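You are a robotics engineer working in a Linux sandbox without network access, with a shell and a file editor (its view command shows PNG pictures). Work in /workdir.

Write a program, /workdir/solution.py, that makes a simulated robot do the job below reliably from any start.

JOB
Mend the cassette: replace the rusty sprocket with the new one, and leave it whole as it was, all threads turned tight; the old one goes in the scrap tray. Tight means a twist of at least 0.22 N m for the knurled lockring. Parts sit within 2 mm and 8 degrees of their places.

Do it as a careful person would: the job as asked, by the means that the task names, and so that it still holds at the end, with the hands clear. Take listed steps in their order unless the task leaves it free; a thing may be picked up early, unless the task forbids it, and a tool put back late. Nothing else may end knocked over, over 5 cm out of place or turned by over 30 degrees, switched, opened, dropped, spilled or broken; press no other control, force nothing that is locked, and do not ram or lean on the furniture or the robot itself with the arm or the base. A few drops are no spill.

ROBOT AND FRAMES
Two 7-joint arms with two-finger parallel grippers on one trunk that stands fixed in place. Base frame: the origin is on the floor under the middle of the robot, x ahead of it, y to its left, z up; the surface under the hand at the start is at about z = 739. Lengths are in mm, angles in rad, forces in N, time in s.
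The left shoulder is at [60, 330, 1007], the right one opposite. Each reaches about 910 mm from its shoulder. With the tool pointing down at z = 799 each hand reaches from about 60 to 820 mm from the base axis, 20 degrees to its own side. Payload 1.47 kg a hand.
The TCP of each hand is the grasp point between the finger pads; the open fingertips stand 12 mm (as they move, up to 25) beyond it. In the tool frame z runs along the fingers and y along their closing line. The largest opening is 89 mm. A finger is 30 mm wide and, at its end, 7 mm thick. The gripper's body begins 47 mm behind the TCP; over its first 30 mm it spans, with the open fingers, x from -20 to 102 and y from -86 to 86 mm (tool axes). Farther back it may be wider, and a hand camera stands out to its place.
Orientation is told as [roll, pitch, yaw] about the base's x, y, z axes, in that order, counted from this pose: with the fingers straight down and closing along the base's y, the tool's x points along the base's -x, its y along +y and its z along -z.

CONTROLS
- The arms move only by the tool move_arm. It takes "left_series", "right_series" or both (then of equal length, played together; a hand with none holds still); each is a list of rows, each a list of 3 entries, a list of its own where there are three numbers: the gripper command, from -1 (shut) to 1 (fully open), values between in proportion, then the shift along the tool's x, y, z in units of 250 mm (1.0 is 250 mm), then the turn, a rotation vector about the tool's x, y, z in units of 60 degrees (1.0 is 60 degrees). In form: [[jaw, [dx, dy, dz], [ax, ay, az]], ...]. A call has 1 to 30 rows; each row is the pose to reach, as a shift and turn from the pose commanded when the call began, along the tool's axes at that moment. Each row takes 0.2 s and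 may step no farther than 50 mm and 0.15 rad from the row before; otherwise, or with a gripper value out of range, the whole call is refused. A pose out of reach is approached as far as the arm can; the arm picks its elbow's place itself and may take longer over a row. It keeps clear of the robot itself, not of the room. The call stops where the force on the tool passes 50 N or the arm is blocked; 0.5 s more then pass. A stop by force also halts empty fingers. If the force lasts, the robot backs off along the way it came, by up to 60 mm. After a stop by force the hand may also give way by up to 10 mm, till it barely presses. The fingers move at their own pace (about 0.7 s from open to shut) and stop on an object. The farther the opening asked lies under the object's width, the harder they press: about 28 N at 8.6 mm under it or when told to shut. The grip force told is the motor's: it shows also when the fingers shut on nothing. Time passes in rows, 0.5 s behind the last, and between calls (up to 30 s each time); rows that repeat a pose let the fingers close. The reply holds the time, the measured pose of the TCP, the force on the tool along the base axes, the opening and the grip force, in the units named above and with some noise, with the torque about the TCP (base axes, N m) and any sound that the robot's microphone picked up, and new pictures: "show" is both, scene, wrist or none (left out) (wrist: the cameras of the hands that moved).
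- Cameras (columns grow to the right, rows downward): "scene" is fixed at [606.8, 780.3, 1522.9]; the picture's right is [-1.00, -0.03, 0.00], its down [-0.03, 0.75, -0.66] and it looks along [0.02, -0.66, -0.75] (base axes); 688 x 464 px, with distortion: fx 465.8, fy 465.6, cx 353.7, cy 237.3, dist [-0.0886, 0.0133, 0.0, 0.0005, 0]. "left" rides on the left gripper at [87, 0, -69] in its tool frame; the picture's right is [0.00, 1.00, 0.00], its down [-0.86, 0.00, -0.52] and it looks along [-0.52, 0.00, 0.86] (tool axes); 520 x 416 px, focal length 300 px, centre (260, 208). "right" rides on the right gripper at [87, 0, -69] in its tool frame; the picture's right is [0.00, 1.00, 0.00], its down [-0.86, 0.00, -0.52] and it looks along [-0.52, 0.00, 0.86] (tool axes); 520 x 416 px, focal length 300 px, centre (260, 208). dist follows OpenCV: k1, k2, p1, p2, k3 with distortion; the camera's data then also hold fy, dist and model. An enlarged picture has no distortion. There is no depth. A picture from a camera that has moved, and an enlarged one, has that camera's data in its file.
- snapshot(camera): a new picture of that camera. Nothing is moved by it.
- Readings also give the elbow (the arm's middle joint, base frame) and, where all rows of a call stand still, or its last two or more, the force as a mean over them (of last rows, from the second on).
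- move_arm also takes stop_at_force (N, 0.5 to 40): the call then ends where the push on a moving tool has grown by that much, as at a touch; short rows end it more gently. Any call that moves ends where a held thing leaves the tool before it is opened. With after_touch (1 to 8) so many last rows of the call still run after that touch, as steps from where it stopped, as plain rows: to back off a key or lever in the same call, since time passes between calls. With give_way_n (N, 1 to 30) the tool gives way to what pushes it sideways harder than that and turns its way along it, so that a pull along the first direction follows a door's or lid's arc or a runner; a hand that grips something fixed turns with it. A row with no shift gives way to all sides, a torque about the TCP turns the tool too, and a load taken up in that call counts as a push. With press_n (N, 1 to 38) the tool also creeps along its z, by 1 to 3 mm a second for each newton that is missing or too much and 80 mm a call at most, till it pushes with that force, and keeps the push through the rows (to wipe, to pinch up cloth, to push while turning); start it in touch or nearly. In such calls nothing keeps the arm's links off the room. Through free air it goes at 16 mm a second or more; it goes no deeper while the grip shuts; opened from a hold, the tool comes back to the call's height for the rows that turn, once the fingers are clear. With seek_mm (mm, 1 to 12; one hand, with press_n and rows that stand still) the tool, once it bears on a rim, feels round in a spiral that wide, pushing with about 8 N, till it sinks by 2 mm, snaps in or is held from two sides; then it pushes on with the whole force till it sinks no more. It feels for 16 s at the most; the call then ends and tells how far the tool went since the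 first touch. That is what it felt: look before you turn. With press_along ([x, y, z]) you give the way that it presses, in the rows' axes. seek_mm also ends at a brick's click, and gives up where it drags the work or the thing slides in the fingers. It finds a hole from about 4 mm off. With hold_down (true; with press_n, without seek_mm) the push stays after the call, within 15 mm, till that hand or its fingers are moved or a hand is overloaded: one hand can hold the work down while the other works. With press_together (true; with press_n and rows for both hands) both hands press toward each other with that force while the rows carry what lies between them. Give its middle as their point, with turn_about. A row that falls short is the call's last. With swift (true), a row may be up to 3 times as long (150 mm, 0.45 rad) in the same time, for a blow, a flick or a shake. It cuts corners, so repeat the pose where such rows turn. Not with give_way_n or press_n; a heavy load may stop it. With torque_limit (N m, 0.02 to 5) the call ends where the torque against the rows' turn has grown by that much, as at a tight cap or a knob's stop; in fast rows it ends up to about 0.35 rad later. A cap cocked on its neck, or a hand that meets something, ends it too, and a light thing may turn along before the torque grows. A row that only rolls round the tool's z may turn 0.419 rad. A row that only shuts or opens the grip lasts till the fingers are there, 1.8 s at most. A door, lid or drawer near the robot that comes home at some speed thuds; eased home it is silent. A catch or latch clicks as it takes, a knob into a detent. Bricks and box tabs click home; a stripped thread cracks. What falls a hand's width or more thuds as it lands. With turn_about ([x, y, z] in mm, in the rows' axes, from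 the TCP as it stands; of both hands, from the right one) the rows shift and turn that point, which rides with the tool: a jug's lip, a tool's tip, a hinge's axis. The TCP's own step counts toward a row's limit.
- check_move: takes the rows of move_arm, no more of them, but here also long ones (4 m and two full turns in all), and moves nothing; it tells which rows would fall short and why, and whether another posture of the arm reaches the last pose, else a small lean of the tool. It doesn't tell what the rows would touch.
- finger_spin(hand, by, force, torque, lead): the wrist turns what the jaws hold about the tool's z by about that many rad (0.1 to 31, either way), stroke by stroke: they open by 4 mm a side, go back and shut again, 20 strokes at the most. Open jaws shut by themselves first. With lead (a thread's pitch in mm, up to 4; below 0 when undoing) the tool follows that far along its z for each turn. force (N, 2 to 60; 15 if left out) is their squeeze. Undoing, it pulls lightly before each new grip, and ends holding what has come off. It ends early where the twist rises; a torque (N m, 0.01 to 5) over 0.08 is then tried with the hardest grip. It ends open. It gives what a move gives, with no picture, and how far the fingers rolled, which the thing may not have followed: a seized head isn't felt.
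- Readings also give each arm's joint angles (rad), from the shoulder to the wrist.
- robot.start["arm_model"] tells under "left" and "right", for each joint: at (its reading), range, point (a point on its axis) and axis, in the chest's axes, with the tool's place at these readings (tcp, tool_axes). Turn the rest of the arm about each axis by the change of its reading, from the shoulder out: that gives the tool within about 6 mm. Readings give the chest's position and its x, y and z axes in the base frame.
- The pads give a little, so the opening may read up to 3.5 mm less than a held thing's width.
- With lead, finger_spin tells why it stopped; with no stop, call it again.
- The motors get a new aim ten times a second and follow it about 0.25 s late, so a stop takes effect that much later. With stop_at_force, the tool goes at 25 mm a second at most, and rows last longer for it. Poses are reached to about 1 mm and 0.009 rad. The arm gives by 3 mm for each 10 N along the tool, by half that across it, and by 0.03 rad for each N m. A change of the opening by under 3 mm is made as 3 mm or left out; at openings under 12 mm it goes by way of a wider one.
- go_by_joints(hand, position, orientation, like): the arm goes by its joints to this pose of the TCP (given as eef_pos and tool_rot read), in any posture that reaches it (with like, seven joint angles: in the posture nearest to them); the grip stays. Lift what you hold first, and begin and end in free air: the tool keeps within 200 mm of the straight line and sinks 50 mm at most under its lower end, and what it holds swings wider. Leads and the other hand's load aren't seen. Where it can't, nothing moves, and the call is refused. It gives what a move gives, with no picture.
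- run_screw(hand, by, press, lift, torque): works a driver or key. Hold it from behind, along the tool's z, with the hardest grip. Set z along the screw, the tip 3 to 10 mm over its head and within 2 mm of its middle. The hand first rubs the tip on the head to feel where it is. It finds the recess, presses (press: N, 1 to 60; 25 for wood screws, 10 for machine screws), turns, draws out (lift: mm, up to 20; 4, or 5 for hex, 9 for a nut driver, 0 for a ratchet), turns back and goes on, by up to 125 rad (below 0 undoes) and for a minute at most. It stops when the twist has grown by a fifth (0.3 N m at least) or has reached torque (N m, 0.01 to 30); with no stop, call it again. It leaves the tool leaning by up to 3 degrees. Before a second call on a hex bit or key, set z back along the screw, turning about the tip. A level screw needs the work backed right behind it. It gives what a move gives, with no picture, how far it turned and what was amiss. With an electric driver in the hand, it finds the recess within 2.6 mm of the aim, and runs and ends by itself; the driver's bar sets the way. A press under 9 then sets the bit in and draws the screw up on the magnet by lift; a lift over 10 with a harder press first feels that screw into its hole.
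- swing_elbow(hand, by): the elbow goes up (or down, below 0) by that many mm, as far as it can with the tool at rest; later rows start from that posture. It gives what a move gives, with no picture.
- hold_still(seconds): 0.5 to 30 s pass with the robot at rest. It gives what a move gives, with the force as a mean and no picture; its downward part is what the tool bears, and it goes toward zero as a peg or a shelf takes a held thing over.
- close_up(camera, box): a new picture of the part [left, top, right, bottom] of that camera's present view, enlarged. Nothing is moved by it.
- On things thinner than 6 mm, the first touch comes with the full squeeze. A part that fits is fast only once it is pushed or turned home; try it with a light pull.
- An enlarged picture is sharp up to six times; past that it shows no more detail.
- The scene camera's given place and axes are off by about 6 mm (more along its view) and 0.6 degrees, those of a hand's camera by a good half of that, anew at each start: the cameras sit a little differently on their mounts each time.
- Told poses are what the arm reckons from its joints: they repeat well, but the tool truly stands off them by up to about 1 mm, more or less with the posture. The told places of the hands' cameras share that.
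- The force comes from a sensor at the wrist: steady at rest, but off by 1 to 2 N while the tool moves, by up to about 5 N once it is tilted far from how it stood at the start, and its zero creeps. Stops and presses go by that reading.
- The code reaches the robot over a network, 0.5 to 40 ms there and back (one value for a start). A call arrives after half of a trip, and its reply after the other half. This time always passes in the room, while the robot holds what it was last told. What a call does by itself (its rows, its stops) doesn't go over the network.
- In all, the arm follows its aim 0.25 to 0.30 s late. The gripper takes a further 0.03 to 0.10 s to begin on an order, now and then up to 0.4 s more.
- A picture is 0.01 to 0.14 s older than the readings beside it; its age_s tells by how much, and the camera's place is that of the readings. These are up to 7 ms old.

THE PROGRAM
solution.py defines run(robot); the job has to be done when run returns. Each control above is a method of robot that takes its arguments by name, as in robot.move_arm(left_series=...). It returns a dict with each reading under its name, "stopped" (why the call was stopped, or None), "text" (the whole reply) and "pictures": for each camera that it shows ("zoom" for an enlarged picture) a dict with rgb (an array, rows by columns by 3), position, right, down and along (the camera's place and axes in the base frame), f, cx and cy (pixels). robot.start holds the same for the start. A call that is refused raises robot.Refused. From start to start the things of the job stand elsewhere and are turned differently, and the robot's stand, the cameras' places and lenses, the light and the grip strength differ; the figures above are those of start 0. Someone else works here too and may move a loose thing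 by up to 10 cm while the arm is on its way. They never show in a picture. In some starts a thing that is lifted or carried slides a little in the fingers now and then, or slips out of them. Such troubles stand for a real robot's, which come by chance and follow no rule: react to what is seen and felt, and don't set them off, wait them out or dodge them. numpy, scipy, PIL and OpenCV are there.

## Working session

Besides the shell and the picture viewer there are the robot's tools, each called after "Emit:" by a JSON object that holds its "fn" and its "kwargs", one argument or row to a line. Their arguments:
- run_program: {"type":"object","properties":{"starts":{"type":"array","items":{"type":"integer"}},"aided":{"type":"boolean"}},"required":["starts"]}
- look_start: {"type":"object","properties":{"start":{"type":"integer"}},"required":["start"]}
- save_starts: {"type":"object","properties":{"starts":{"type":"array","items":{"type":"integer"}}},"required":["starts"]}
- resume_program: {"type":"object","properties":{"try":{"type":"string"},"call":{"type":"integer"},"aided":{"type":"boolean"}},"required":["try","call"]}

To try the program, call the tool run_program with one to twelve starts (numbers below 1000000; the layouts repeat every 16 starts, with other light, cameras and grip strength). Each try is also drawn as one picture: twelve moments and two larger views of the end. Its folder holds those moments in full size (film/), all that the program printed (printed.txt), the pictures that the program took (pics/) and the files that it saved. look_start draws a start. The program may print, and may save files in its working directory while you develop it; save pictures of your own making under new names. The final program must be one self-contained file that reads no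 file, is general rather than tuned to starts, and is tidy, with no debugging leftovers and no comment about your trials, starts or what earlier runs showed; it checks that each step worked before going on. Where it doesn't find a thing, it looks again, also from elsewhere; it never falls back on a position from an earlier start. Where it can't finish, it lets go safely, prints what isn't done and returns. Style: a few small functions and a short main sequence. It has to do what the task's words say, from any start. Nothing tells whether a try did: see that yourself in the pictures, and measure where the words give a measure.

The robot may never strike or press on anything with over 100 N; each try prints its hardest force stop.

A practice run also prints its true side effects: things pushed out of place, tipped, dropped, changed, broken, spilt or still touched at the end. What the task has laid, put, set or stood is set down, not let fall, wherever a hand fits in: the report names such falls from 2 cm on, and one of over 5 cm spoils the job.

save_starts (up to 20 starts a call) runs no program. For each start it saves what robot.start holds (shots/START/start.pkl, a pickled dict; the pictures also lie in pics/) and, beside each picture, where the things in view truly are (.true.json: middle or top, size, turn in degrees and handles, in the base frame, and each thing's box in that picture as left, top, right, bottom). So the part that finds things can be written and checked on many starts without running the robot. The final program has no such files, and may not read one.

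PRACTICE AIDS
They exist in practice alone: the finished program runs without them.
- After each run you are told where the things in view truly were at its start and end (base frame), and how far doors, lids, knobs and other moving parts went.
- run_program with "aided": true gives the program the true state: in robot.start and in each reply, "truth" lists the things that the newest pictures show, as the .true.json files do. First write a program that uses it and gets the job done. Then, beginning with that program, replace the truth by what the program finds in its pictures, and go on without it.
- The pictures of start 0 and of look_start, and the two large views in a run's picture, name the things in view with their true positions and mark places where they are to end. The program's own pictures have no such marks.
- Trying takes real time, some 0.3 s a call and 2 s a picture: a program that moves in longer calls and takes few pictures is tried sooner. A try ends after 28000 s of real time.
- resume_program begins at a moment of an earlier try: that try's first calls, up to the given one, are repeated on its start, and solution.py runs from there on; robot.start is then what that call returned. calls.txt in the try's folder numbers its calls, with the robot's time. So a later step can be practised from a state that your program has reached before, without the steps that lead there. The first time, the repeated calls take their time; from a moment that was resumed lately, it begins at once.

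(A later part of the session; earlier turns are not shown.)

View /workdir/tmp/m0.png

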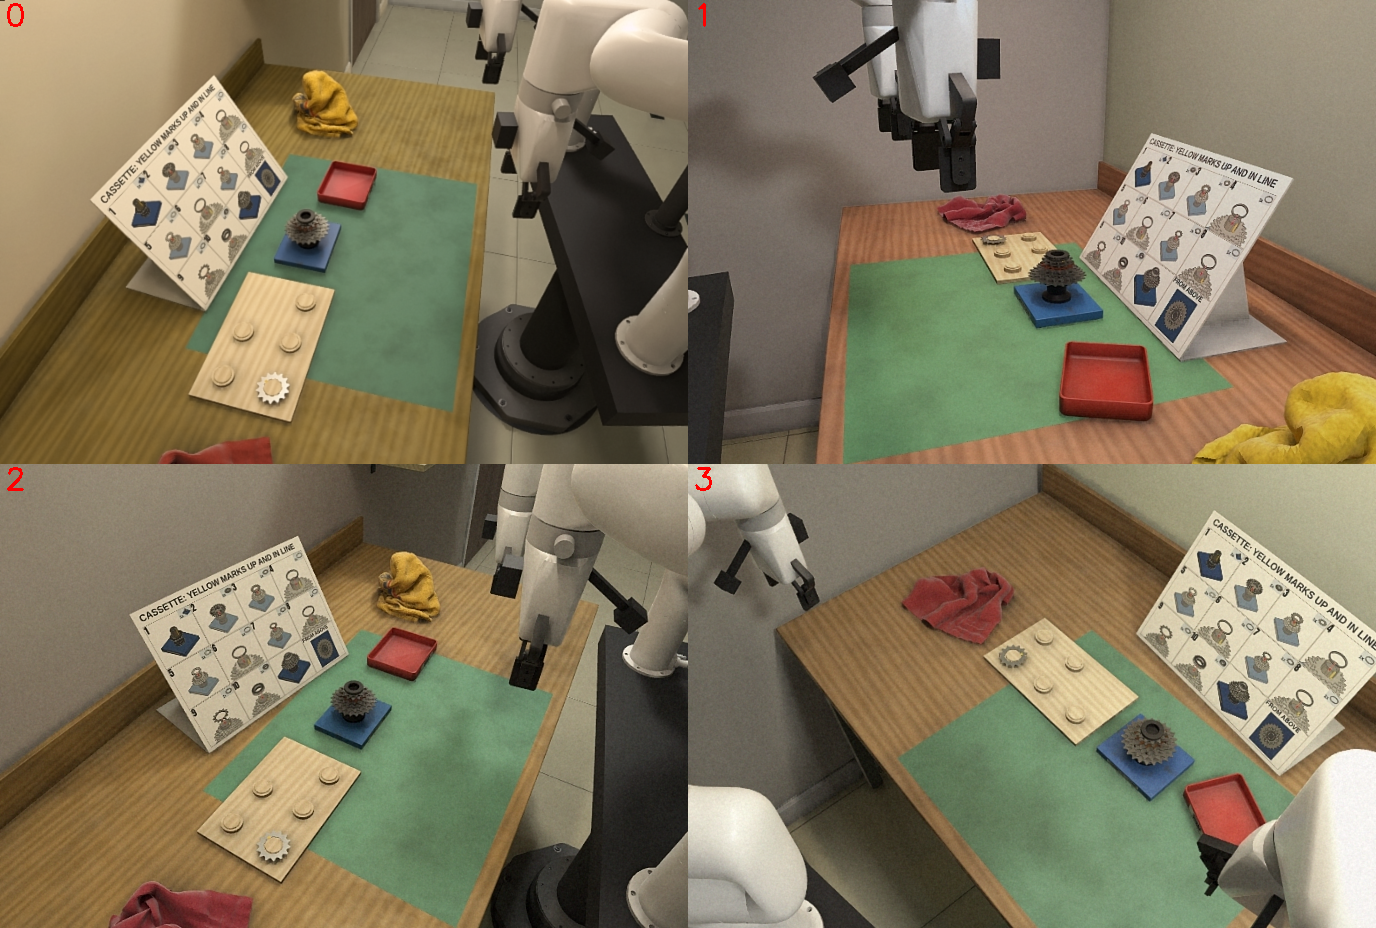

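View /workdir/tmp/m1.png

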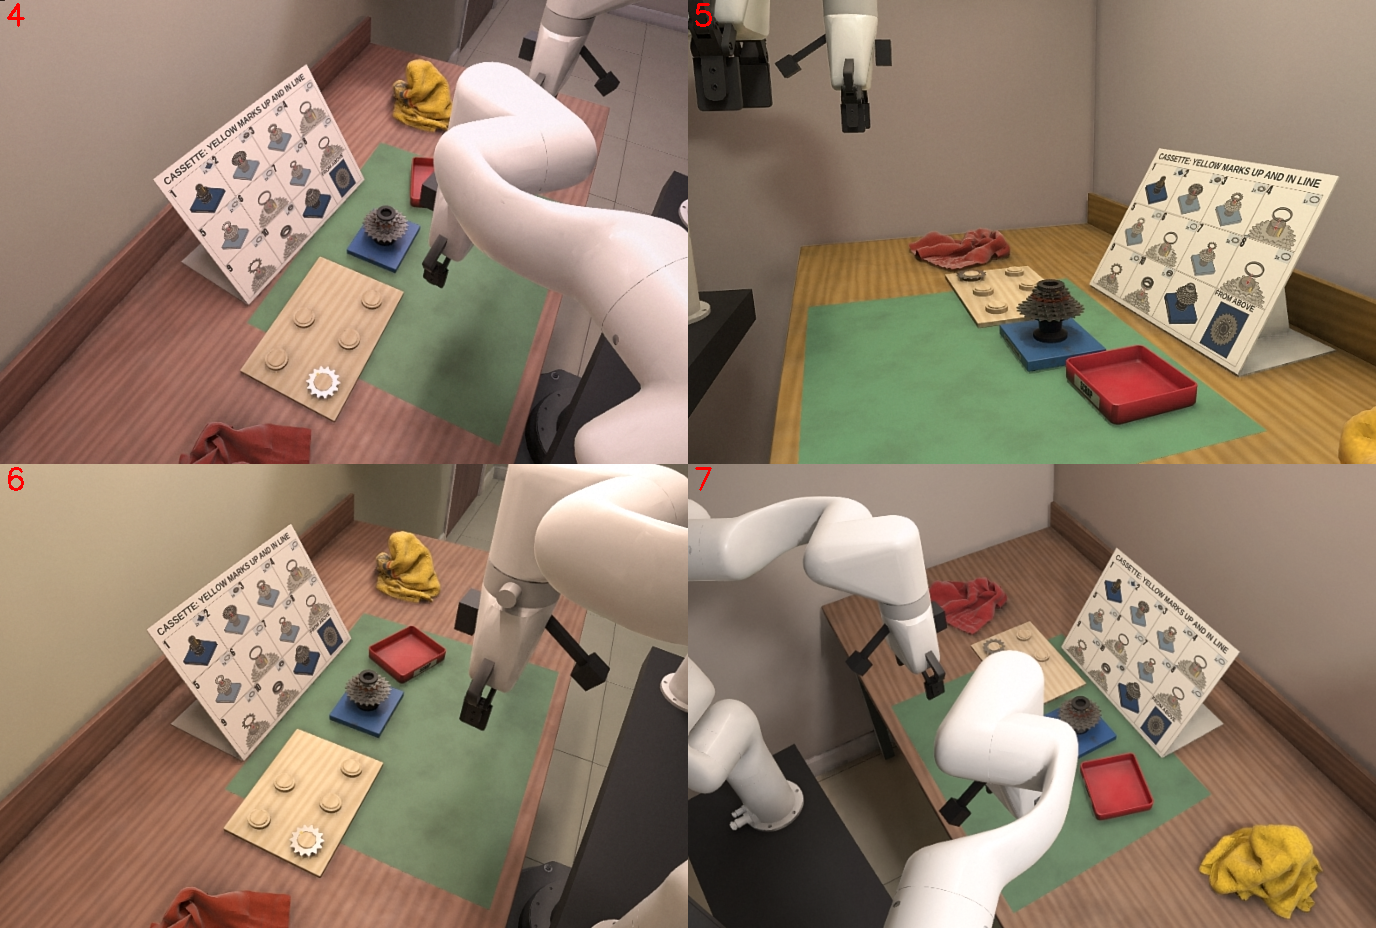

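View /workdir/tmp/m2.png

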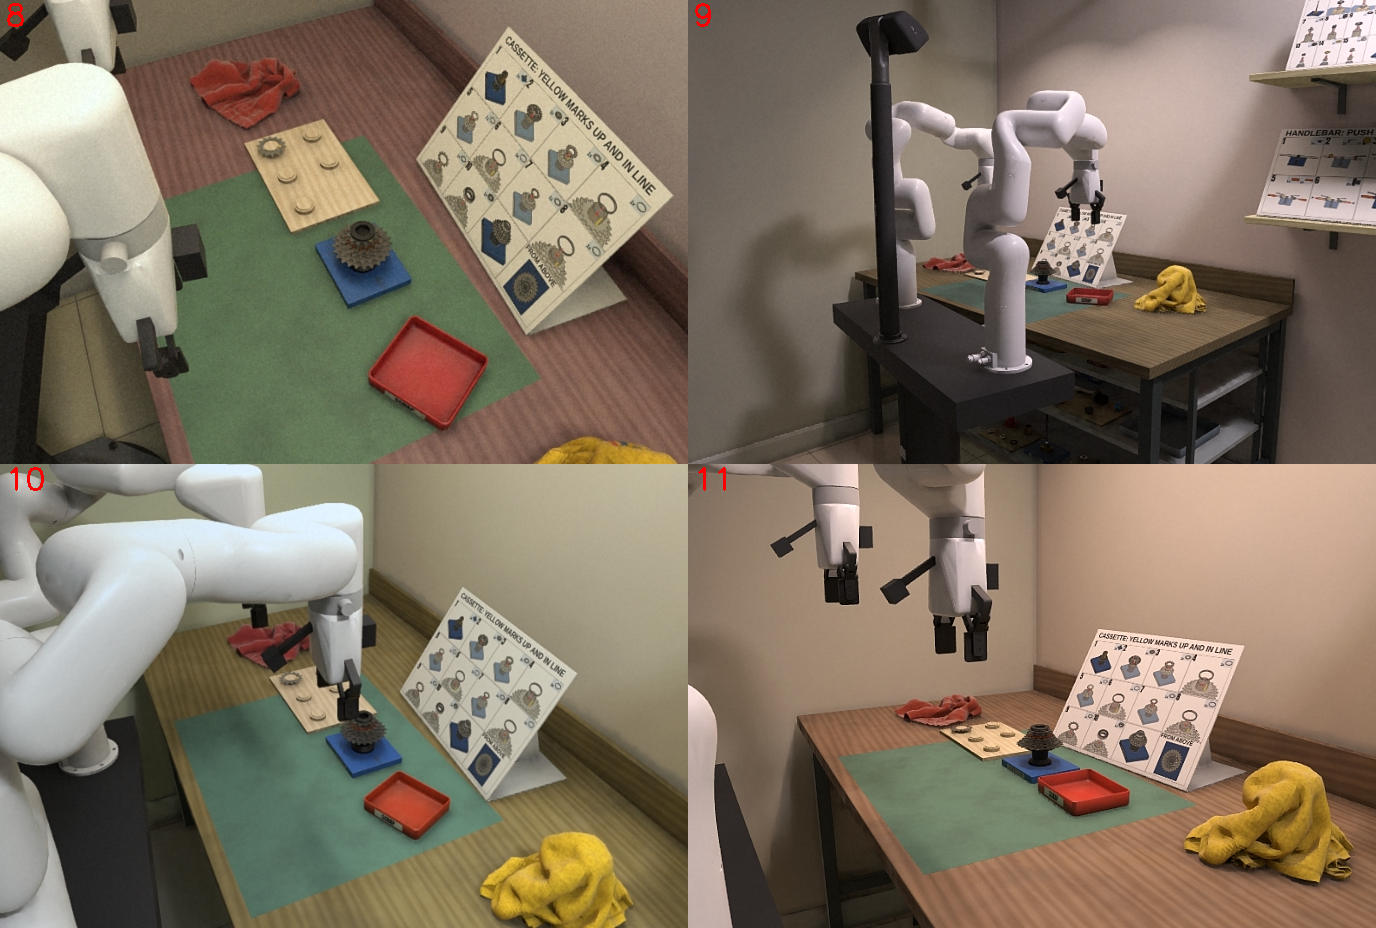

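View /workdir/tmp/m3.png

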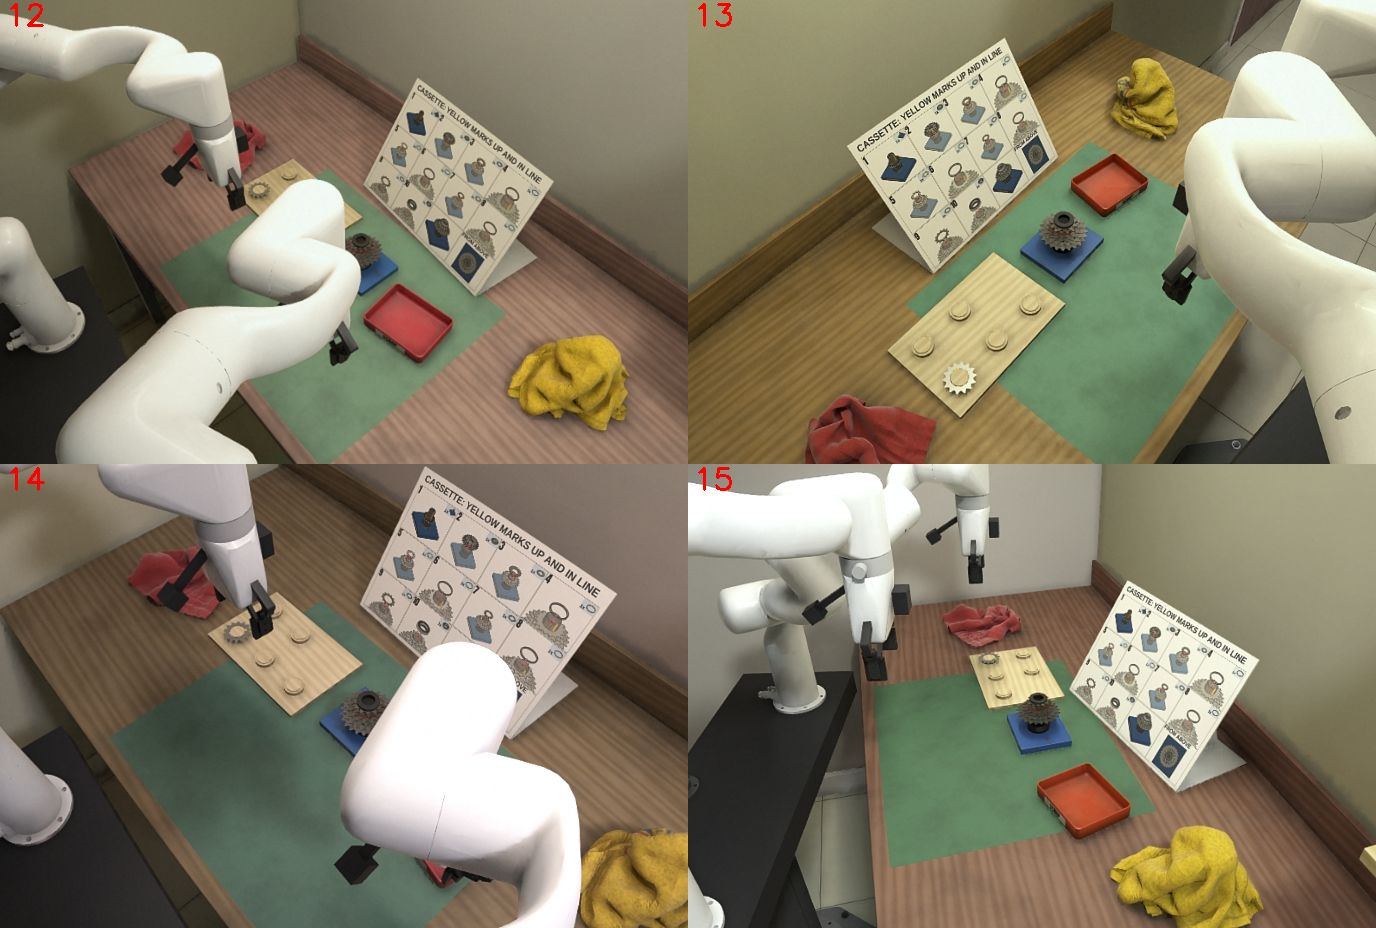

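```bash
cd /workdir; mkdir -p dev; cat > dev/lib.py <<'E'
import numpy as np, cv2, pickle, json
from scipy.spatial.transform import Rotation as Rot
from PIL import Image
np.set_printoptions(precision=2, suppress=True, linewidth=200)
DOWN = np.diag([-1.0, 1.0, -1.0])
def ori(yaw=0.0, pitch=0.0, roll=0.0):
    return Rot.from_euler('xyz', [roll, pitch, yaw]).as_matrix() @ DOWN
class Hand:
    def __init__(s, robot, side='left'):
        s.robot, s.side = robot, side
        s.take(robot.start)
        s.jaw = 1.0 if s.width > 85 else (s.width/44.5-1 if s.grip < 3 else -1.0)
        s.cp, s.cR = s.p.copy(), s.R.copy()
    def take(s, r):
        s.r = r
        if s.side+'_eef_pos' in r:
            s.p = np.array(r[s.side+'_eef_pos'], float)
            s.rpy = np.array(r[s.side+'_tool_rot'])
            s.R = Rot.from_euler('xyz', s.rpy).as_matrix() @ DOWN
            s.width = r[s.side+'_width']; s.grip = r[s.side+'_grasp_force']
            s.F = np.array(r[s.side+'_wrist_force']); s.T = np.array(r[s.side+'_torque'])
            s.q = np.array(r[s.side+'_joint angles'])
        return r
    def log(s, tag=''):
        print(f"{tag:14s} t={s.r['time']:.1f} p={s.p} rpy={np.degrees(s.rpy)} w={s.width} g={s.grip} F={s.F} T={s.T.tolist()} q7={s.q[6]} stop={s.r.get('stopped')}")
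    def move(s, p=None, R=None, width=None, step=40., astep=.14, hold=0, **kw):
        p = s.cp if p is None else np.array(p, float); R = s.cR if R is None else R
        if width is not None: s.jaw = float(np.clip(width/44.5-1, -1, 1))
        while True:
            d = s.cR.T @ (p-s.cp); a = Rot.from_matrix(s.cR.T @ R).as_rotvec()
            n = max(1, int(np.ceil(max(np.linalg.norm(d)/step, np.linalg.norm(a)/astep))))
            m = min(n, 30-hold)
            rows = [[s.jaw, (d*i/n/250).tolist(), (a*i/n/(np.pi/3)).tolist()] for i in range(1, m+1)]
            if m == n: rows += [rows[-1]]*hold
            r = s.take(s.robot.move_arm(**{s.side+'_series': rows}, **kw))
            if r['stopped'] or 'press_n' in kw or 'give_way_n' in kw:
                s.cp, s.cR = s.p.copy(), s.R.copy(); return r
            s.cp, s.cR = s.cp+s.cR@d*m/n, s.cR@Rot.from_rotvec(a*m/n).as_matrix()
            if m == n: return r
    def sync(s): s.cp, s.cR = s.p.copy(), s.R.copy()
    def snap(s, name=None):
        r = s.robot.snapshot(camera=s.side); s.pic = r['pictures'][s.side]
        s.truth = r.get('truth')
        if name: save(name, s.pic, s, r)
        return s.pic
    def cam(s):
        c = s.robot.start['pictures'].get(s.side) if s.robot.start.get('pictures') else None
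        return dict(position=s.p+s.R@[86.4,0,-69], right=s.R@[0,1,0], down=s.R@[-.8562,0,-.5166], along=s.R@[-.5166,0,.8562], f=300, cx=260, cy=208)
    def zoom(s, P, half, name=None):
        c = s.cam(); u = proj(c, P); z = (np.array(P)-c['position'])@c['along']; h = half*c['f']/z
        box = [u[0]-h*1.25, u[1]-h, u[0]+h*1.25, u[1]+h]
        box = [int(round(x)) for x in np.clip(box, 0, [520,416,520,416])]
        r = s.robot.close_up(camera=s.side, box=box); s.truth = r.get('truth')
        if name: save(name, r['pictures']['zoom'], s, r)
        return r['pictures']['zoom']
def save(name, pic, h, r):
    pickle.dump(dict(pic=pic, p=h.p, R=h.R, width=h.width, truth=r.get('truth')), open(name+'.pkl', 'wb'))
def proj(c, P):
    d = np.asarray(P, float)-c['position']; z = d@c['along']
    return np.stack([c['cx']+c['f']*(d@c['right'])/z, c['cy']+c['f']*(d@c['down'])/z], -1)
def things(t):
    if isinstance(t, dict):
        if 'things' in t: return t['things']
        return [x for v in t.values() for x in things(v)]
    return t or []
def thing(t, name):
    for x in things(t):
        if x['name'] == name: return x
E
cat > dev/e1.py <<'E'
def run(robot):
    print(robot.start.keys()); print(robot.start['truth'])
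    h = Hand(robot)
    T = robot.start['truth']
    C = np.array(thing(T,'knurled lockring')['centre']); N = np.array(thing(T,'new sprocket')['centre'])
    r = robot.close_up(camera='scene', box=[400,130,660,380]); print(r.keys(), r['text'], {k:v for k,v in r['pictures']['zoom'].items() if k!='rgb'}, r['pictures']['zoom']['rgb'].shape)
    robot.close_up(camera='scene', box=[540,190,630,290])
    robot.close_up(camera='scene', box=[410,230,520,330])
    robot.close_up(camera='scene', box=[305,270,420,350])
    h.move(C+[0,0,120], ori()); h.log('over'); print(h.r['text'])
    h.snap('a'); 
    h.move(C+[0,0,45], ori()); h.log('over')
    h.snap('b'); p=h.zoom(C+[0,0,-8], 45, 'c'); print({k:v for k,v in p.items() if k!='rgb'}, p['rgb'].shape)
    p=h.zoom(C, 24, 'd'); print({k:v for k,v in p.items() if k!='rgb'}, p['rgb'].shape); print(h.truth)
    h.move(C+[-60,0,30], ori(0,-.5)); h.log('side'); h.snap(); h.zoom(C+[0,0,-12], 35, 'e')
    h.move(C+[-60,0,100], ori(0)); 
    h.move(N+[0,0,150], ori()); h.log('new'); h.snap('f')
    h.move(N+[0,0,40], ori()); h.log('new'); h.snap('g'); h.zoom(N, 32, 'h')
    h.move(N+[0,-90,40], ori()); h.log('new'); h.snap('i')
    for w in (70,60,50,40,30,0):
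        h.move(width=w); h.log('w%d'%w); h.snap('w%d'%w)
E
cat dev/lib.py dev/e1.py > solution.py
```

```text
(no output)
```

Emit:
{"fn": "run_program", "kwargs": {
  "starts": [5],
  "aided": true
}}

```text
start 5: the program ran to its end; ended at 19 s after 33 calls; force stops 0; side effects: none; picture: runs/002_start5/film.png
truly, at the start (base frame, mm): riveted sprocket cluster middle [681.0, 86.0, 811.0], turned -82.0 degrees; sixteen tooth sprocket middle [681.0, 86.0, 820.0], turned -82.0 degrees; new sprocket middle [594.0, 415.0, 761.0], turned -32.0 degrees; thirteen tooth sprocket middle [681.0, 86.0, 829.0], turned -82.0 degrees; spacer ring middle [681.0, 86.0, 832.0], turned -82.0 degrees; twelve tooth sprocket middle [681.0, 86.0, 834.0], turned -82.0 degrees; knurled lockring middle [681.0, 86.0, 838.0], turned -114.0 degrees; rusty sprocket middle [681.0, 86.0, 824.0], turned -82.0 degrees; scrap top [749.0, -67.0, 746.0], turned -79.0 degrees; sprocket board middle [652.0, 329.0, 753.0], turned -82.0 degrees; cassette stand middle [681.0, 86.0, 790.0], turned -82.0 degrees
truly, at the end (base frame, mm): riveted sprocket cluster middle [681.0, 86.0, 811.0], turned -82.0 degrees; sixteen tooth sprocket middle [681.0, 86.0, 820.0], turned -82.0 degrees; new sprocket middle [594.0, 415.0, 761.0], turned -32.0 degrees; thirteen tooth sprocket middle [681.0, 86.0, 829.0], turned -82.0 degrees; spacer ring middle [681.0, 86.0, 832.0], turned -82.0 degrees; twelve tooth sprocket middle [681.0, 86.0, 834.0], turned -82.0 degrees; knurled lockring middle [681.0, 86.0, 838.0], turned -114.0 degrees; rusty sprocket middle [681.0, 86.0, 824.0], turned -82.0 degrees; scrap top [749.0, -67.0, 746.0], turned -79.0 degrees; sprocket board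 middle [652.0, 329.0, 753.0], turned -82.0 degrees; cassette stand middle [681.0, 86.0, 790.0], turned -82.0 degrees; red towel middle [610.0, 631.0, 759.0], its own corners [[655.0, 579.0, 744.0], [698.0, 662.0, 744.0], [517.0, 646.0, 744.0], [559.0, 490.0, 744.0]], 35% lying open; cassette leaflet middle [956.0, 160.0, 875.0], turned -78.0 degrees; scrap tray middle [749.0, -67.0, 757.0], turned -79.0 degrees
'twelve tooth sprocket', 'centre': [681.0, 86.0, 834.0], 'size': [51.0, 51.0, 2.0], 'yaw': -82.0, 'tilt': 0, 'foot_top_z': [833.0, 835.0]}, {'name': 'knurled lockring', 'centre': [681.0, 86.0, 838.0], 'size': [39.0, 39.0, 10.0], 'yaw': -114.0, 'tilt': 0, 'foot_top_z': [833.0, 843.0]}, {'name': 'rusty sprocket', 'centre': [681.0, 86.0, 824.0], 'size': [59.0, 59.0, 2.0], 'yaw': -82.0, 'tilt': 0, 'foot_top_z': [824.0, 825.0]}, {'name': 'scrap', 'top': [749.0, -67.0, 746.0], 'size': [127.0, 115.0], 'yaw': -79.0}, {'name': 'cassette stand', 'centre': [681.0, 86.0, 790.0], 'size': [138.0, 119.0, 95.0], 'yaw': -82.0, 'tilt': 0, 'foot_top_z': [743.0, 838.0]}, {'name': 'scrap tray', 'centre': [749.0, -67.0, 757.0], 'size': [133.0, 121.0, 28.0], 'yaw': -79.0, 'tilt': 0, 'foot_top_z': [743.0, 771.0]}, {'name': 'sprocket board', 'centre': [652.0, 329.0, 753.0], 'size': [278.0, 180.0, 21.0], 'yaw': -82.0, 'tilt': 0, 'foot_top_z': [743.0, 764.0]}, {'name': 'cassette leaflet', 'centre': [956.0, 160.0, 875.0], 'size': [420.0, 193.0, 265.0], 'yaw': -78.0, 'tilt': 0, 'foot_top_z': [743.0, 1008.0]}]
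side           t=6.3 p=[620.9  85.5 868. ] rpy=[  0.11 -28.71  -0.11] w=88.9 g=0.2 F=[-0.2 -0.4  0. ] T=[0.02, -0.03, 0.02] q7=-2.862 stop=None
new            t=10.2 p=[593.9 415.1 910.8] rpy=[ 0.   -0.11  0.  ] w=88.9 g=0.0 F=[-0.2  0.2 -0.4] T=[-0.02, -0.03, -0.01] q7=-3.058 stop=None
new            t=11.5 p=[594.2 414.7 800.3] rpy=[-0.11  0.    0.  ] w=88.9 g=0.1 F=[ 0.  -0.2 -0.1] T=[0.02, 0.0, 0.0] q7=-2.951 stop=None
new            t=12.7 p=[594.4 325.4 801. ] rpy=[0.11 0.   0.11] w=88.9 g=0.0 F=[ 0.   0.3 -0.4] T=[-0.04, 0.0, -0.01] q7=-2.775 stop=None
w70            t=13.6 p=[594.3 324.8 801.2] rpy=[0.11 0.   0.  ] w=69.9 g=0.1 F=[ 0.   0.1 -0.2] T=[-0.01, 0.0, -0.01] q7=-2.777 stop=None
w60            t=14.6 p=[594.2 324.8 801.2] rpy=[0.11 0.   0.  ] w=60.1 g=0.0 F=[ 0.1 -0.1  0.1] T=[0.02, 0.01, -0.02] q7=-2.777 stop=None
w50            t=15.5 p=[594.2 324.8 801.2] rpy=[0.11 0.   0.  ] w=49.9 g=0.0 F=[-0.1  0.1 -0.1] T=[0.0, -0.02, -0.01] q7=-2.777 stop=None
w40            t=16.5 p=[594.2 324.8 801.2] rpy=[0.11 0.   0.  ] w=40.0 g=0.1 F=[-0.1  0.   0. ] T=[0.01, -0.02, -0.01] q7=-2.777 stop=None
w30            t=17.4 p=[594.2 324.8 801.2] rpy=[0.11 0.   0.  ] w=29.9 g=0.1 F=[ 0.1 -0.1 -0.1] T=[0.02, 0.01, -0.02] q7=-2.777 stop=None
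w0             t=18.6 p=[594.2 324.8 801.2] rpy=[0.11 0.   0.  ] w=0.0 g=22.5 F=[-0.2  0.   0. ] T=[0.01, -0.03, -0.02] q7=-2.777 stop=None
```

```bash
cd /workdir; ls -R runs/002_start5; cut -c1-600 runs/002_start5/printed.txt | head -60; cat runs/002_start5/calls.txt | cut -c1-200
```

```text
runs/002_start5:
a.pkl
b.pkl
c.pkl
calls.txt
d.pkl
e.pkl
f.pkl
film
film.png
g.pkl
h.pkl
i.pkl
pics
printed.txt
solution.py
w0.pkl
w30.pkl
w40.pkl
w50.pkl
w60.pkl
w70.pkl

runs/002_start5/film:
00_0s.png
01_0s.png
02_6s.png
03_6s.png
04_6s.png
05_11s.png
06_11s.png
07_17s.png
08_17s.png
09_17s.png
10_19s.png
11_19s.png

runs/002_start5/pics:
000_left.json
000_left.png
000_right.json
000_right.png
000_scene.json
000_scene.png
001_zoom.json
001_zoom.png
002_zoom.json
002_zoom.png
003_zoom.json
003_zoom.png
004_zoom.json
004_zoom.png
006_left.json
006_left.png
008_left.json
008_left.png
009_zoom.json
009_zoom.png
010_zoom.json
010_zoom.png
013_left.json
013_left.png
014_zoom.json
014_zoom.png
017_left.json
017_left.png
020_left.json
020_left.png
021_zoom.json
021_zoom.png
023_left.json
023_left.png
025_left.json
025_left.png
027_left.json
027_left.png
029_left.json
029_left.png
031_left.json
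031_left.png
034_left.json
034_left.png
036_left.json
036_left.png
dict_keys(['stopped', 'text', 'time', 'left_eef_pos', 'left_tool_rot', 'left_wrist_force', 'left_torque', 'left_width', 'left_grasp_force', 'left_joint angles', 'left_elbow', 'right_eef_pos', 'right_tool_rot', 'right_wrist_force', 'right_torque', 'right_width', 'right_grasp_force', 'right_joint angles', 'right_elbow', 'chest position', 'chest axes', 'truth', 'pictures', 'arm_model'])
[{'name': 'riveted sprocket cluster', 'centre': [681.0, 86.0, 811.0], 'size': [98.0, 98.0, 15.0], 'yaw': -82.0, 'tilt': 0, 'foot_top_z': [804.0, 819.0]}, {'name': 'sixteen tooth sprocket', 'centre': [681.0, 86.0, 820.0], 'size': [67.0, 67.0, 2.0], 'yaw': -82.0, 'tilt': 0, 'foot_top_z': [819.0, 821.0]}, {'name': 'new sprocket', 'centre': [594.0, 415.0, 761.0], 'size': [59.0, 59.0, 2.0], 'yaw': -32.0, 'tilt': 0, 'foot_top_z': [760.0, 762.0]}, {'name': 'thirteen tooth sprocket', 'centre': [681.0, 86.0, 829.0], 'size': [55.0, 55.0, 2.0], 'yaw': -82.0, 'tilt': 0, 'foot_top_z': [829.0, 830.0]}, {'na
dict_keys(['stopped', 'text', '1.78 times; it has an f, cx and cy of its own', 'truth', 'pictures']) 1.78 times; it has an f, cx and cy of its own {'position': array([ 504.4, -707. , 1105.1]), 'right': array([ 0.98, -0.2 ,  0.  ]), 'down': array([-0.05, -0.23, -0.97]), 'along': array([ 0.19,  0.95, -0.24]), 'f': 1042.3, 'cx': 21.6, 'cy': 196.5, 'age_s': 0.082} (459, 688, 3)
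over           t=3.0 p=[681.1  85.6 959. ] rpy=[0. 0. 0.] w=88.9 g=0.0 F=[0.2 0.  0. ] T=[0.0, 0.03, -0.01] q7=-2.991 stop=None
time: 3.0
left_eef_pos: [681.1, 85.6, 959.0]
left_tool_rot: [0.0, 0.0, 0.0]
left_wrist_force: [0.2, 0.0, 0.0]
left_torque: [0.0, 0.03, -0.01]
left_width: 88.9
left_grasp_force: 0.0
left_joint angles: [0.733, 0.878, -0.752, 0.935, 0.555, 1.499, -2.991]
left_elbow: [270.1, 189.0, 1165.0]
right_eef_pos: [353.1, -169.4, 1114.8]
right_tool_rot: [0.002, 0.0, 0.0]
right_wrist_force: [0.1, 0.0, 0.1]
right_torque: [0.0, 0.0, 0.0]
right_width: 88.9
right_grasp_force: 0.0
right_joint angles: [1.066, -0.527, -0.401, 2.059, -0.197, 1.573, -2.428]
right_elbow: [26.9, -431.8, 1285.1]
left joints allow a turn about the tool's z of: [0.175, -6.109]
chest position: [0.0, -0.1, 1007.1]
chest axes: [[1.0, 0.0, 0.0], [0.0, 1.0, 0.0], [0.0, 0.0, 1.0]]
over           t=4.7 p=[681.4  86.  882.5] rpy=[0.   0.11 0.  ] w=88.9 g=0.0 F=[-0.2 -0.1 -0.3] T=[0.03, -0.02, 0.0] q7=-3.039 stop=None
{'position': array([594.6,  84.6, 951.4]), 'right': array([ 0.,  1., -0.]), 'down': array([ 0.86, -0.  ,  0.52]), 'along': array([ 0.52, -0.  , -0.86]), 'f': 683.1, 'cx': 260.0, 'cy': 157.8, 'age_s': 0.029} (416, 520, 3)
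{'position': array([594.6,  84.6, 951.3]), 'right': array([ 0.,  1., -0.]), 'down': array([ 0.86, -0.  ,  0.52]), 'along': array([ 0.52, -0.  , -0.86]), 'f': 1216.8, 'cx': 260.0, 'cy': 78.0, 'age_s': 0.049} (416, 520, 3)
[{'name': 'riveted sprocket cluster', 'centre': [681.0, 86.0, 811.0], 'size': [98.0, 98.0, 15.0], 'yaw': -82.0, 'tilt': 0, 'foot_top_z': [804.0, 819.0]}, {'name': 'sixteen tooth sprocket', 'centre': [681.0, 86.0, 820.0], 'size': [67.0, 67.0, 2.0], 'yaw': -82.0, 'tilt': 0, 'foot_top_z': [819.0, 821.0]}, {'name': 'new sprocket', 'centre': [594.0, 415.0, 761.0], 'size': [59.0, 59.0, 2.0], 'yaw': -32.0, 'tilt': 0, 'foot_top_z': [760.0, 762.0]}, {'name': 'thirteen tooth sprocket', 'centre': [681.0, 86.0, 829.0], 'size': [55.0, 55.0, 2.0], 'yaw': -82.0, 'tilt': 0, 'foot_top_z': [829.0, 830.0]}, {'na
side           t=6.3 p=[620.9  85.5 868. ] rpy=[  0.11 -28.71  -0.11] w=88.9 g=0.2 F=[-0.2 -0.4  0. ] T=[0.02, -0.03, 0.02] q7=-2.862 stop=None
new            t=10.2 p=[593.9 415.1 910.8] rpy=[ 0.   -0.11  0.  ] w=88.9 g=0.0 F=[-0.2  0.2 -0.4] T=[-0.02, -0.03, -0.01] q7=-3.058 stop=None
new            t=11.5 p=[594.2 414.7 800.3] rpy=[-0.11  0.    0.  ] w=88.9 g=0.1 F=[ 0.  -0.2 -0.1] T=[0.02, 0.0, 0.0] q7=-2.951 stop=None
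new            t=12.7 p=[594.4 325.4 801. ] rpy=[0.11 0.   0.11] w=88.9 g=0.0 F=[ 0.   0.3 -0.4] T=[-0.04, 0.0, -0.01] q7=-2.775 stop=None
w70            t=13.6 p=[594.3 324.8 801.2] rpy=[0.11 0.   0.  ] w=69.9 g=0.1 F=[ 0.   0.1 -0.2] T=[-0.01, 0.0, -0.01] q7=-2.777 stop=None
w60            t=14.6 p=[594.2 324.8 801.2] rpy=[0.11 0.   0.  ] w=60.1 g=0.0 F=[ 0.1 -0.1  0.1] T=[0.02, 0.01, -0.02] q7=-2.777 stop=None
w50            t=15.5 p=[594.2 324.8 801.2] rpy=[0.11 0.   0.  ] w=49.9 g=0.0 F=[-0.1  0.1 -0.1] T=[0.0, -0.02, -0.01] q7=-2.777 stop=None
w40            t=16.5 p=[594.2 324.8 801.2] rpy=[0.11 0.   0.  ] w=40.0 g=0.1 F=[-0.1  0.   0. ] T=[0.01, -0.02, -0.01] q7=-2.777 stop=None
w30            t=17.4 p=[594.2 324.8 801.2] rpy=[0.11 0.   0.  ] w=29.9 g=0.1 F=[ 0.1 -0.1 -0.1] T=[0.02, 0.01, -0.02] q7=-2.777 stop=None
w0             t=18.6 p=[594.2 324.8 801.2] rpy=[0.11 0.   0.  ] w=0.0 g=22.5 F=[-0.2  0.   0. ] T=[0.01, -0.03, -0.02] q7=-2.777 stop=None
1 0.0 s close_up
2 0.1 s close_up
3 0.1 s close_up
4 0.1 s close_up
5 3.0 s move_arm
6 3.0 s snapshot
7 4.7 s move_arm
8 4.8 s snapshot
9 4.8 s close_up
10 4.8 s close_up
11 6.3 s move_arm
12 6.3 s snapshot
13 6.4 s close_up
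14 7.7 s move_arm
15 10.2 s move_arm
16 10.2 s snapshot
17 11.5 s move_arm
18 11.5 s snapshot
19 11.5 s close_up
20 12.7 s move_arm
21 12.7 s snapshot
22 13.6 s move_arm
23 13.6 s snapshot
24 14.6 s move_arm
25 14.6 s snapshot
26 15.5 s move_arm
27 15.5 s snapshot
28 16.5 s move_arm
29 16.5 s snapshot
30 17.4 s move_arm
31 17.4 s snapshot
32 18.6 s move_arm
33 18.6 s snapshot
```

```bash
cd /workdir; cat > mont.py <<'E'
import sys, numpy as np, cv2
# mont.py out ncols scale files...
out, nc, sc, fs = sys.argv[1], int(sys.argv[2]), float(sys.argv[3]), sys.argv[4:]
ims=[cv2.imread(f) for f in fs]
ims=[cv2.resize(i,None,fx=sc,fy=sc,interpolation=cv2.INTER_AREA if sc<1 else cv2.INTER_CUBIC) for i in ims]
H=max(i.shape[0] for i in ims); W=max(i.shape[1] for i in ims)
nr=(len(ims)+nc-1)//nc
M=np.zeros((nr*H,nc*W,3),np.uint8)
for k,(i,f) in enumerate(zip(ims,fs)):
    p=f.split('/'); lab=(p[1].split('_')[-1]+' ' if p[0]=='runs' else '')+p[-1][:-4]
    cv2.putText(i,lab,(3,14),0,.45,(0,255,255),1)
    M[k//nc*H:k//nc*H+i.shape[0],k%nc*W:k%nc*W+i.shape[1]]=i
cv2.imwrite(out,M)
E
R=runs/002_start5/pics; python3 mont.py tmp/a.png 2 1 $R/00[1-4]_zoom.png; python3 mont.py tmp/b.png 3 1 $R/006_left.png $R/008_left.png $R/009_zoom.png $R/010_zoom.png $R/013_left.png $R/014_zoom.png $R/017_left.png $R/020_left.png $R/021_zoom.png
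```

```text
(no output)
```

View /workdir/tmp/a.png

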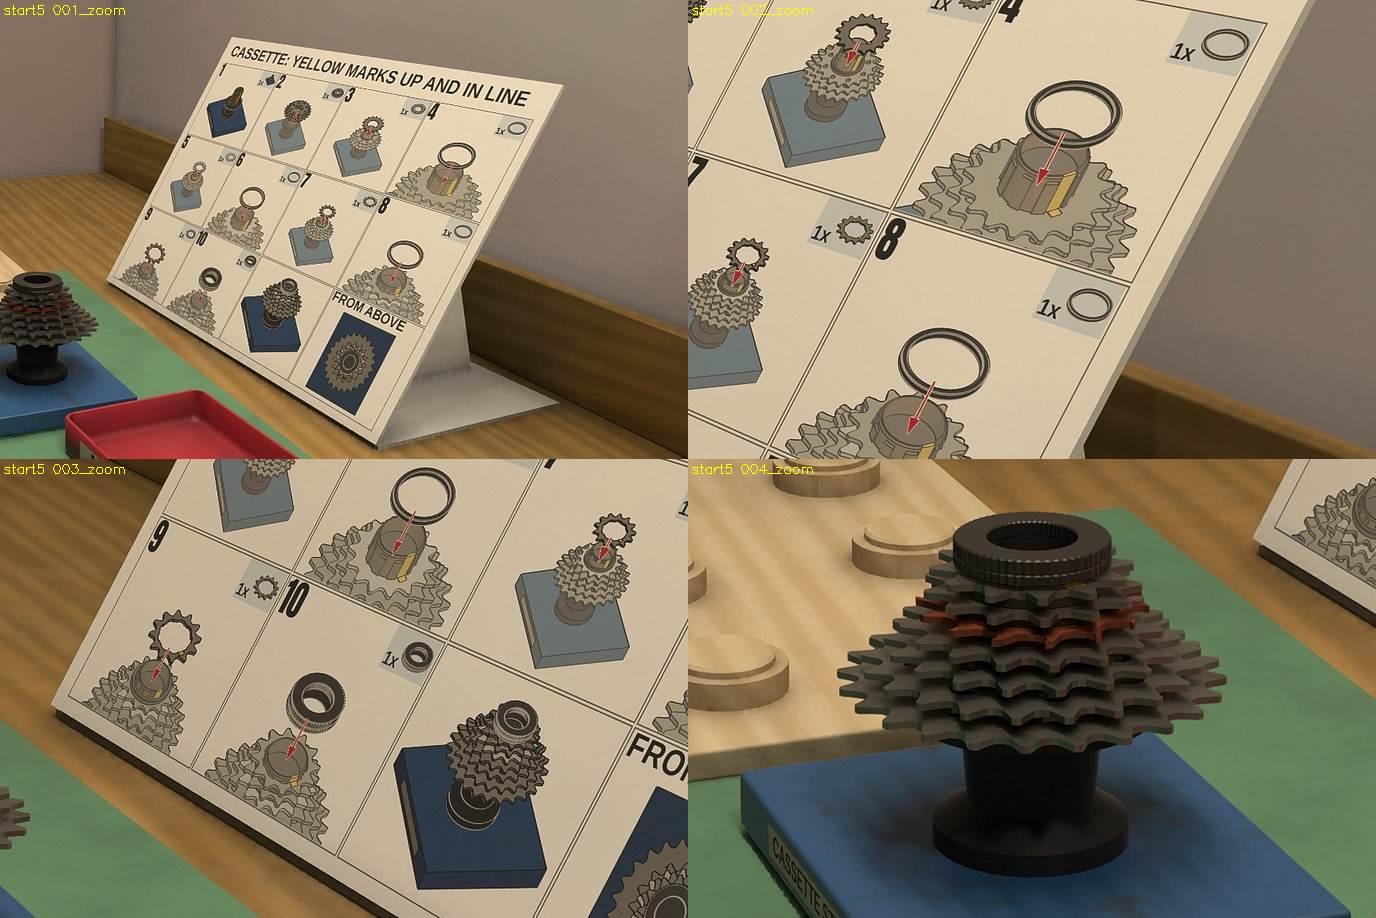

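View /workdir/tmp/b.png

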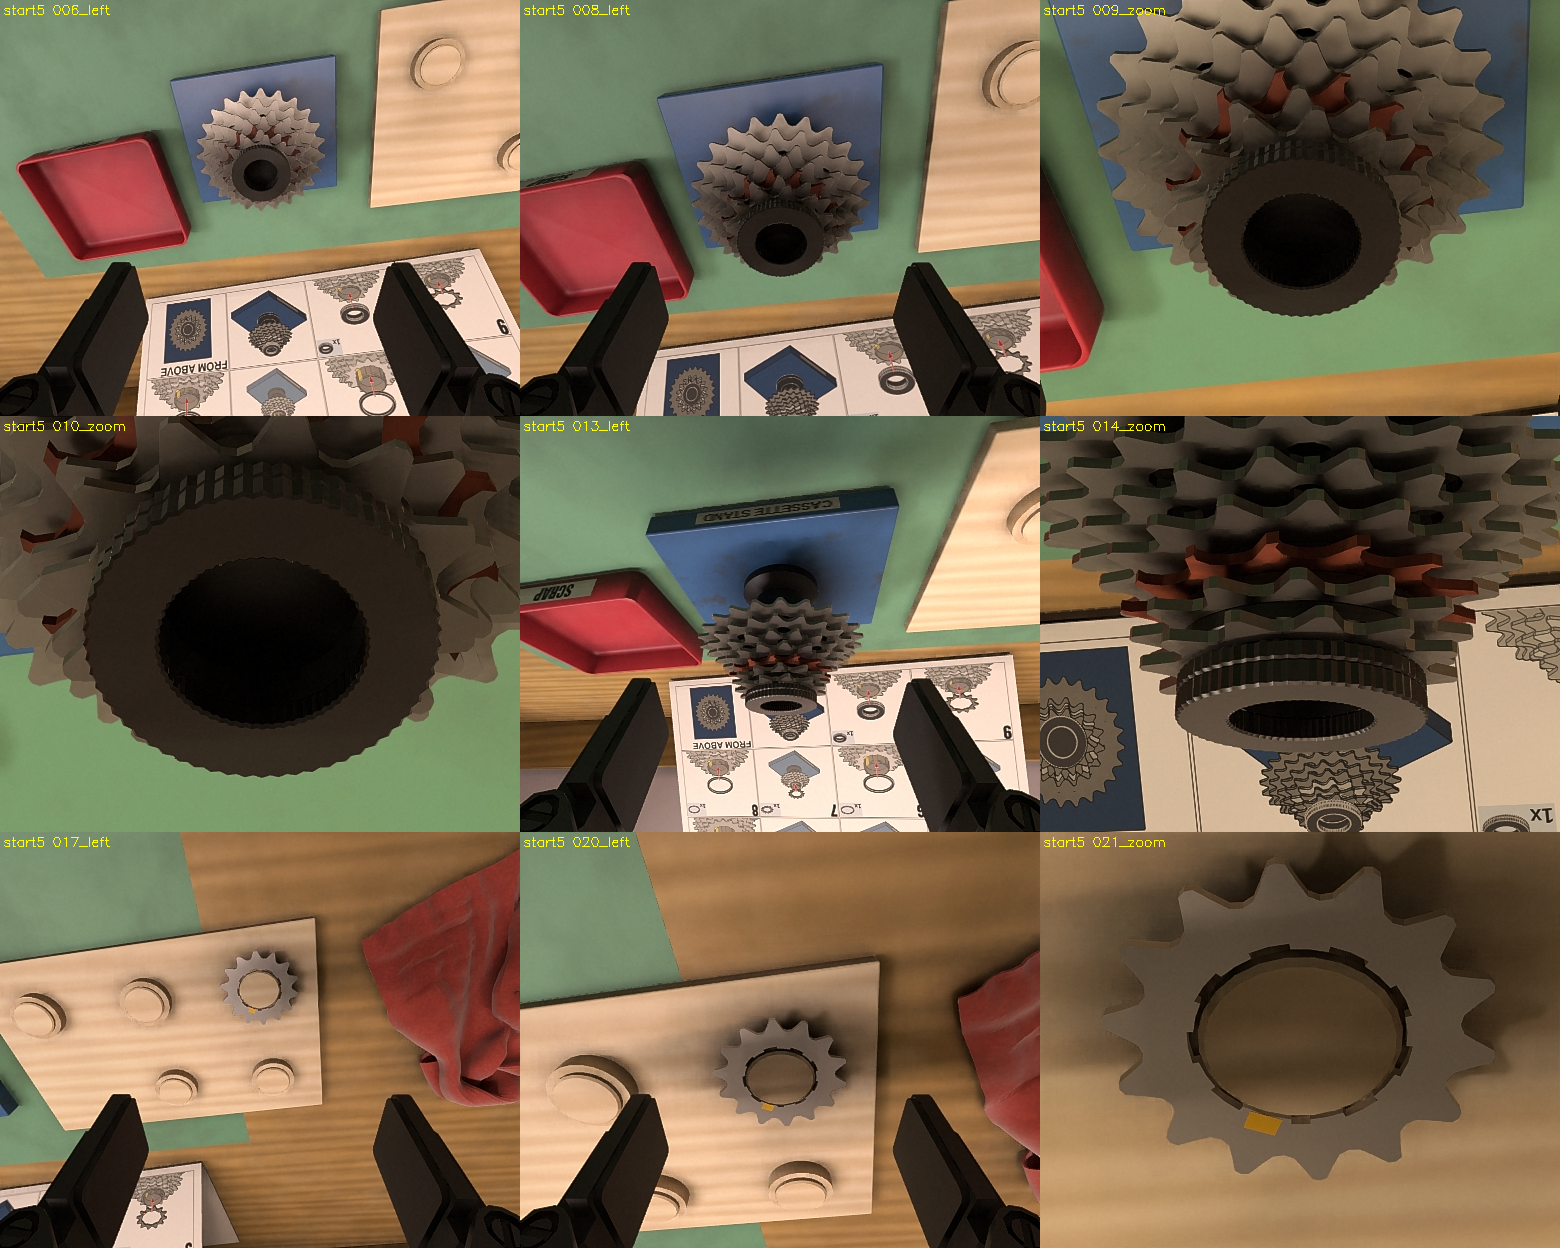

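```bash
cd /workdir; cat >> dev/lib.py <<'E'
def tip(w): return 12+np.sqrt(55**2-(35.465-(88.9-w)/2)**2)-42.04
def extra(r):
    return [l for l in r['text'].split('\n') if not l.startswith(('left_','right_','chest','time'))]
E
cat > dev/e2.py <<'E'
def run(robot):
    h = Hand(robot)
    T = robot.start['truth']
    L = thing(T,'knurled lockring'); C = np.array(L['centre']); C[2] = L['foot_top_z'][1]
    yaw = np.radians(thing(T,'rusty sprocket')['yaw']+180)
    M = np.array([C[0]-150, C[1], 743.])
    h.move(M+[0,0,100], ori(yaw)); h.log('mat')
    for w in (88,60,50,40):
        h.move(M+[0,0,tip(w)+4], width=w)
        h.move(M+[0,0,tip(w)-4], step=.5, stop_at_force=3); h.log('touch'); print(w, h.p[2]-tip(h.width), extra(h.r))
        h.take(robot.hold_still(seconds=.5)); h.log('still')
        h.move(h.cp+[0,0,15]); h.log('up')
    h.move(M+[0,0,180], ori(yaw), width=28)
    h.move(C+[0,0,tip(28)+20]); h.move(C+[0,0,tip(28)+4]); h.log('above'); h.snap()
    h.move(C+[0,0,tip(28)-4], step=.5, stop_at_force=3); h.log('touch'); top = h.p[2]-tip(h.width); print(top)
    C[2] = top
    h.move(C+[0,0,tip(28)+5], ori(yaw), width=50); h.log()
    h.move(C+[0,0,tip(38)-4]); h.log('down'); h.snap(); h.zoom(C, 30, 'a')
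    h.move(width=0); h.log('grip'); h.zoom(C, 30, 'b')
    for i in range(4):
        h.take(robot.finger_spin(hand='left', by=-6.0, force=40, lead=-1.0)); h.log('spin'); print(extra(h.r))
        h.snap(); print(thing(h.truth,'knurled lockring'), thing(h.truth,'cassette stand'))
        if h.grip > 5: break
E
cat dev/lib.py dev/e2.py > solution.py
```

```text
(no output)
```

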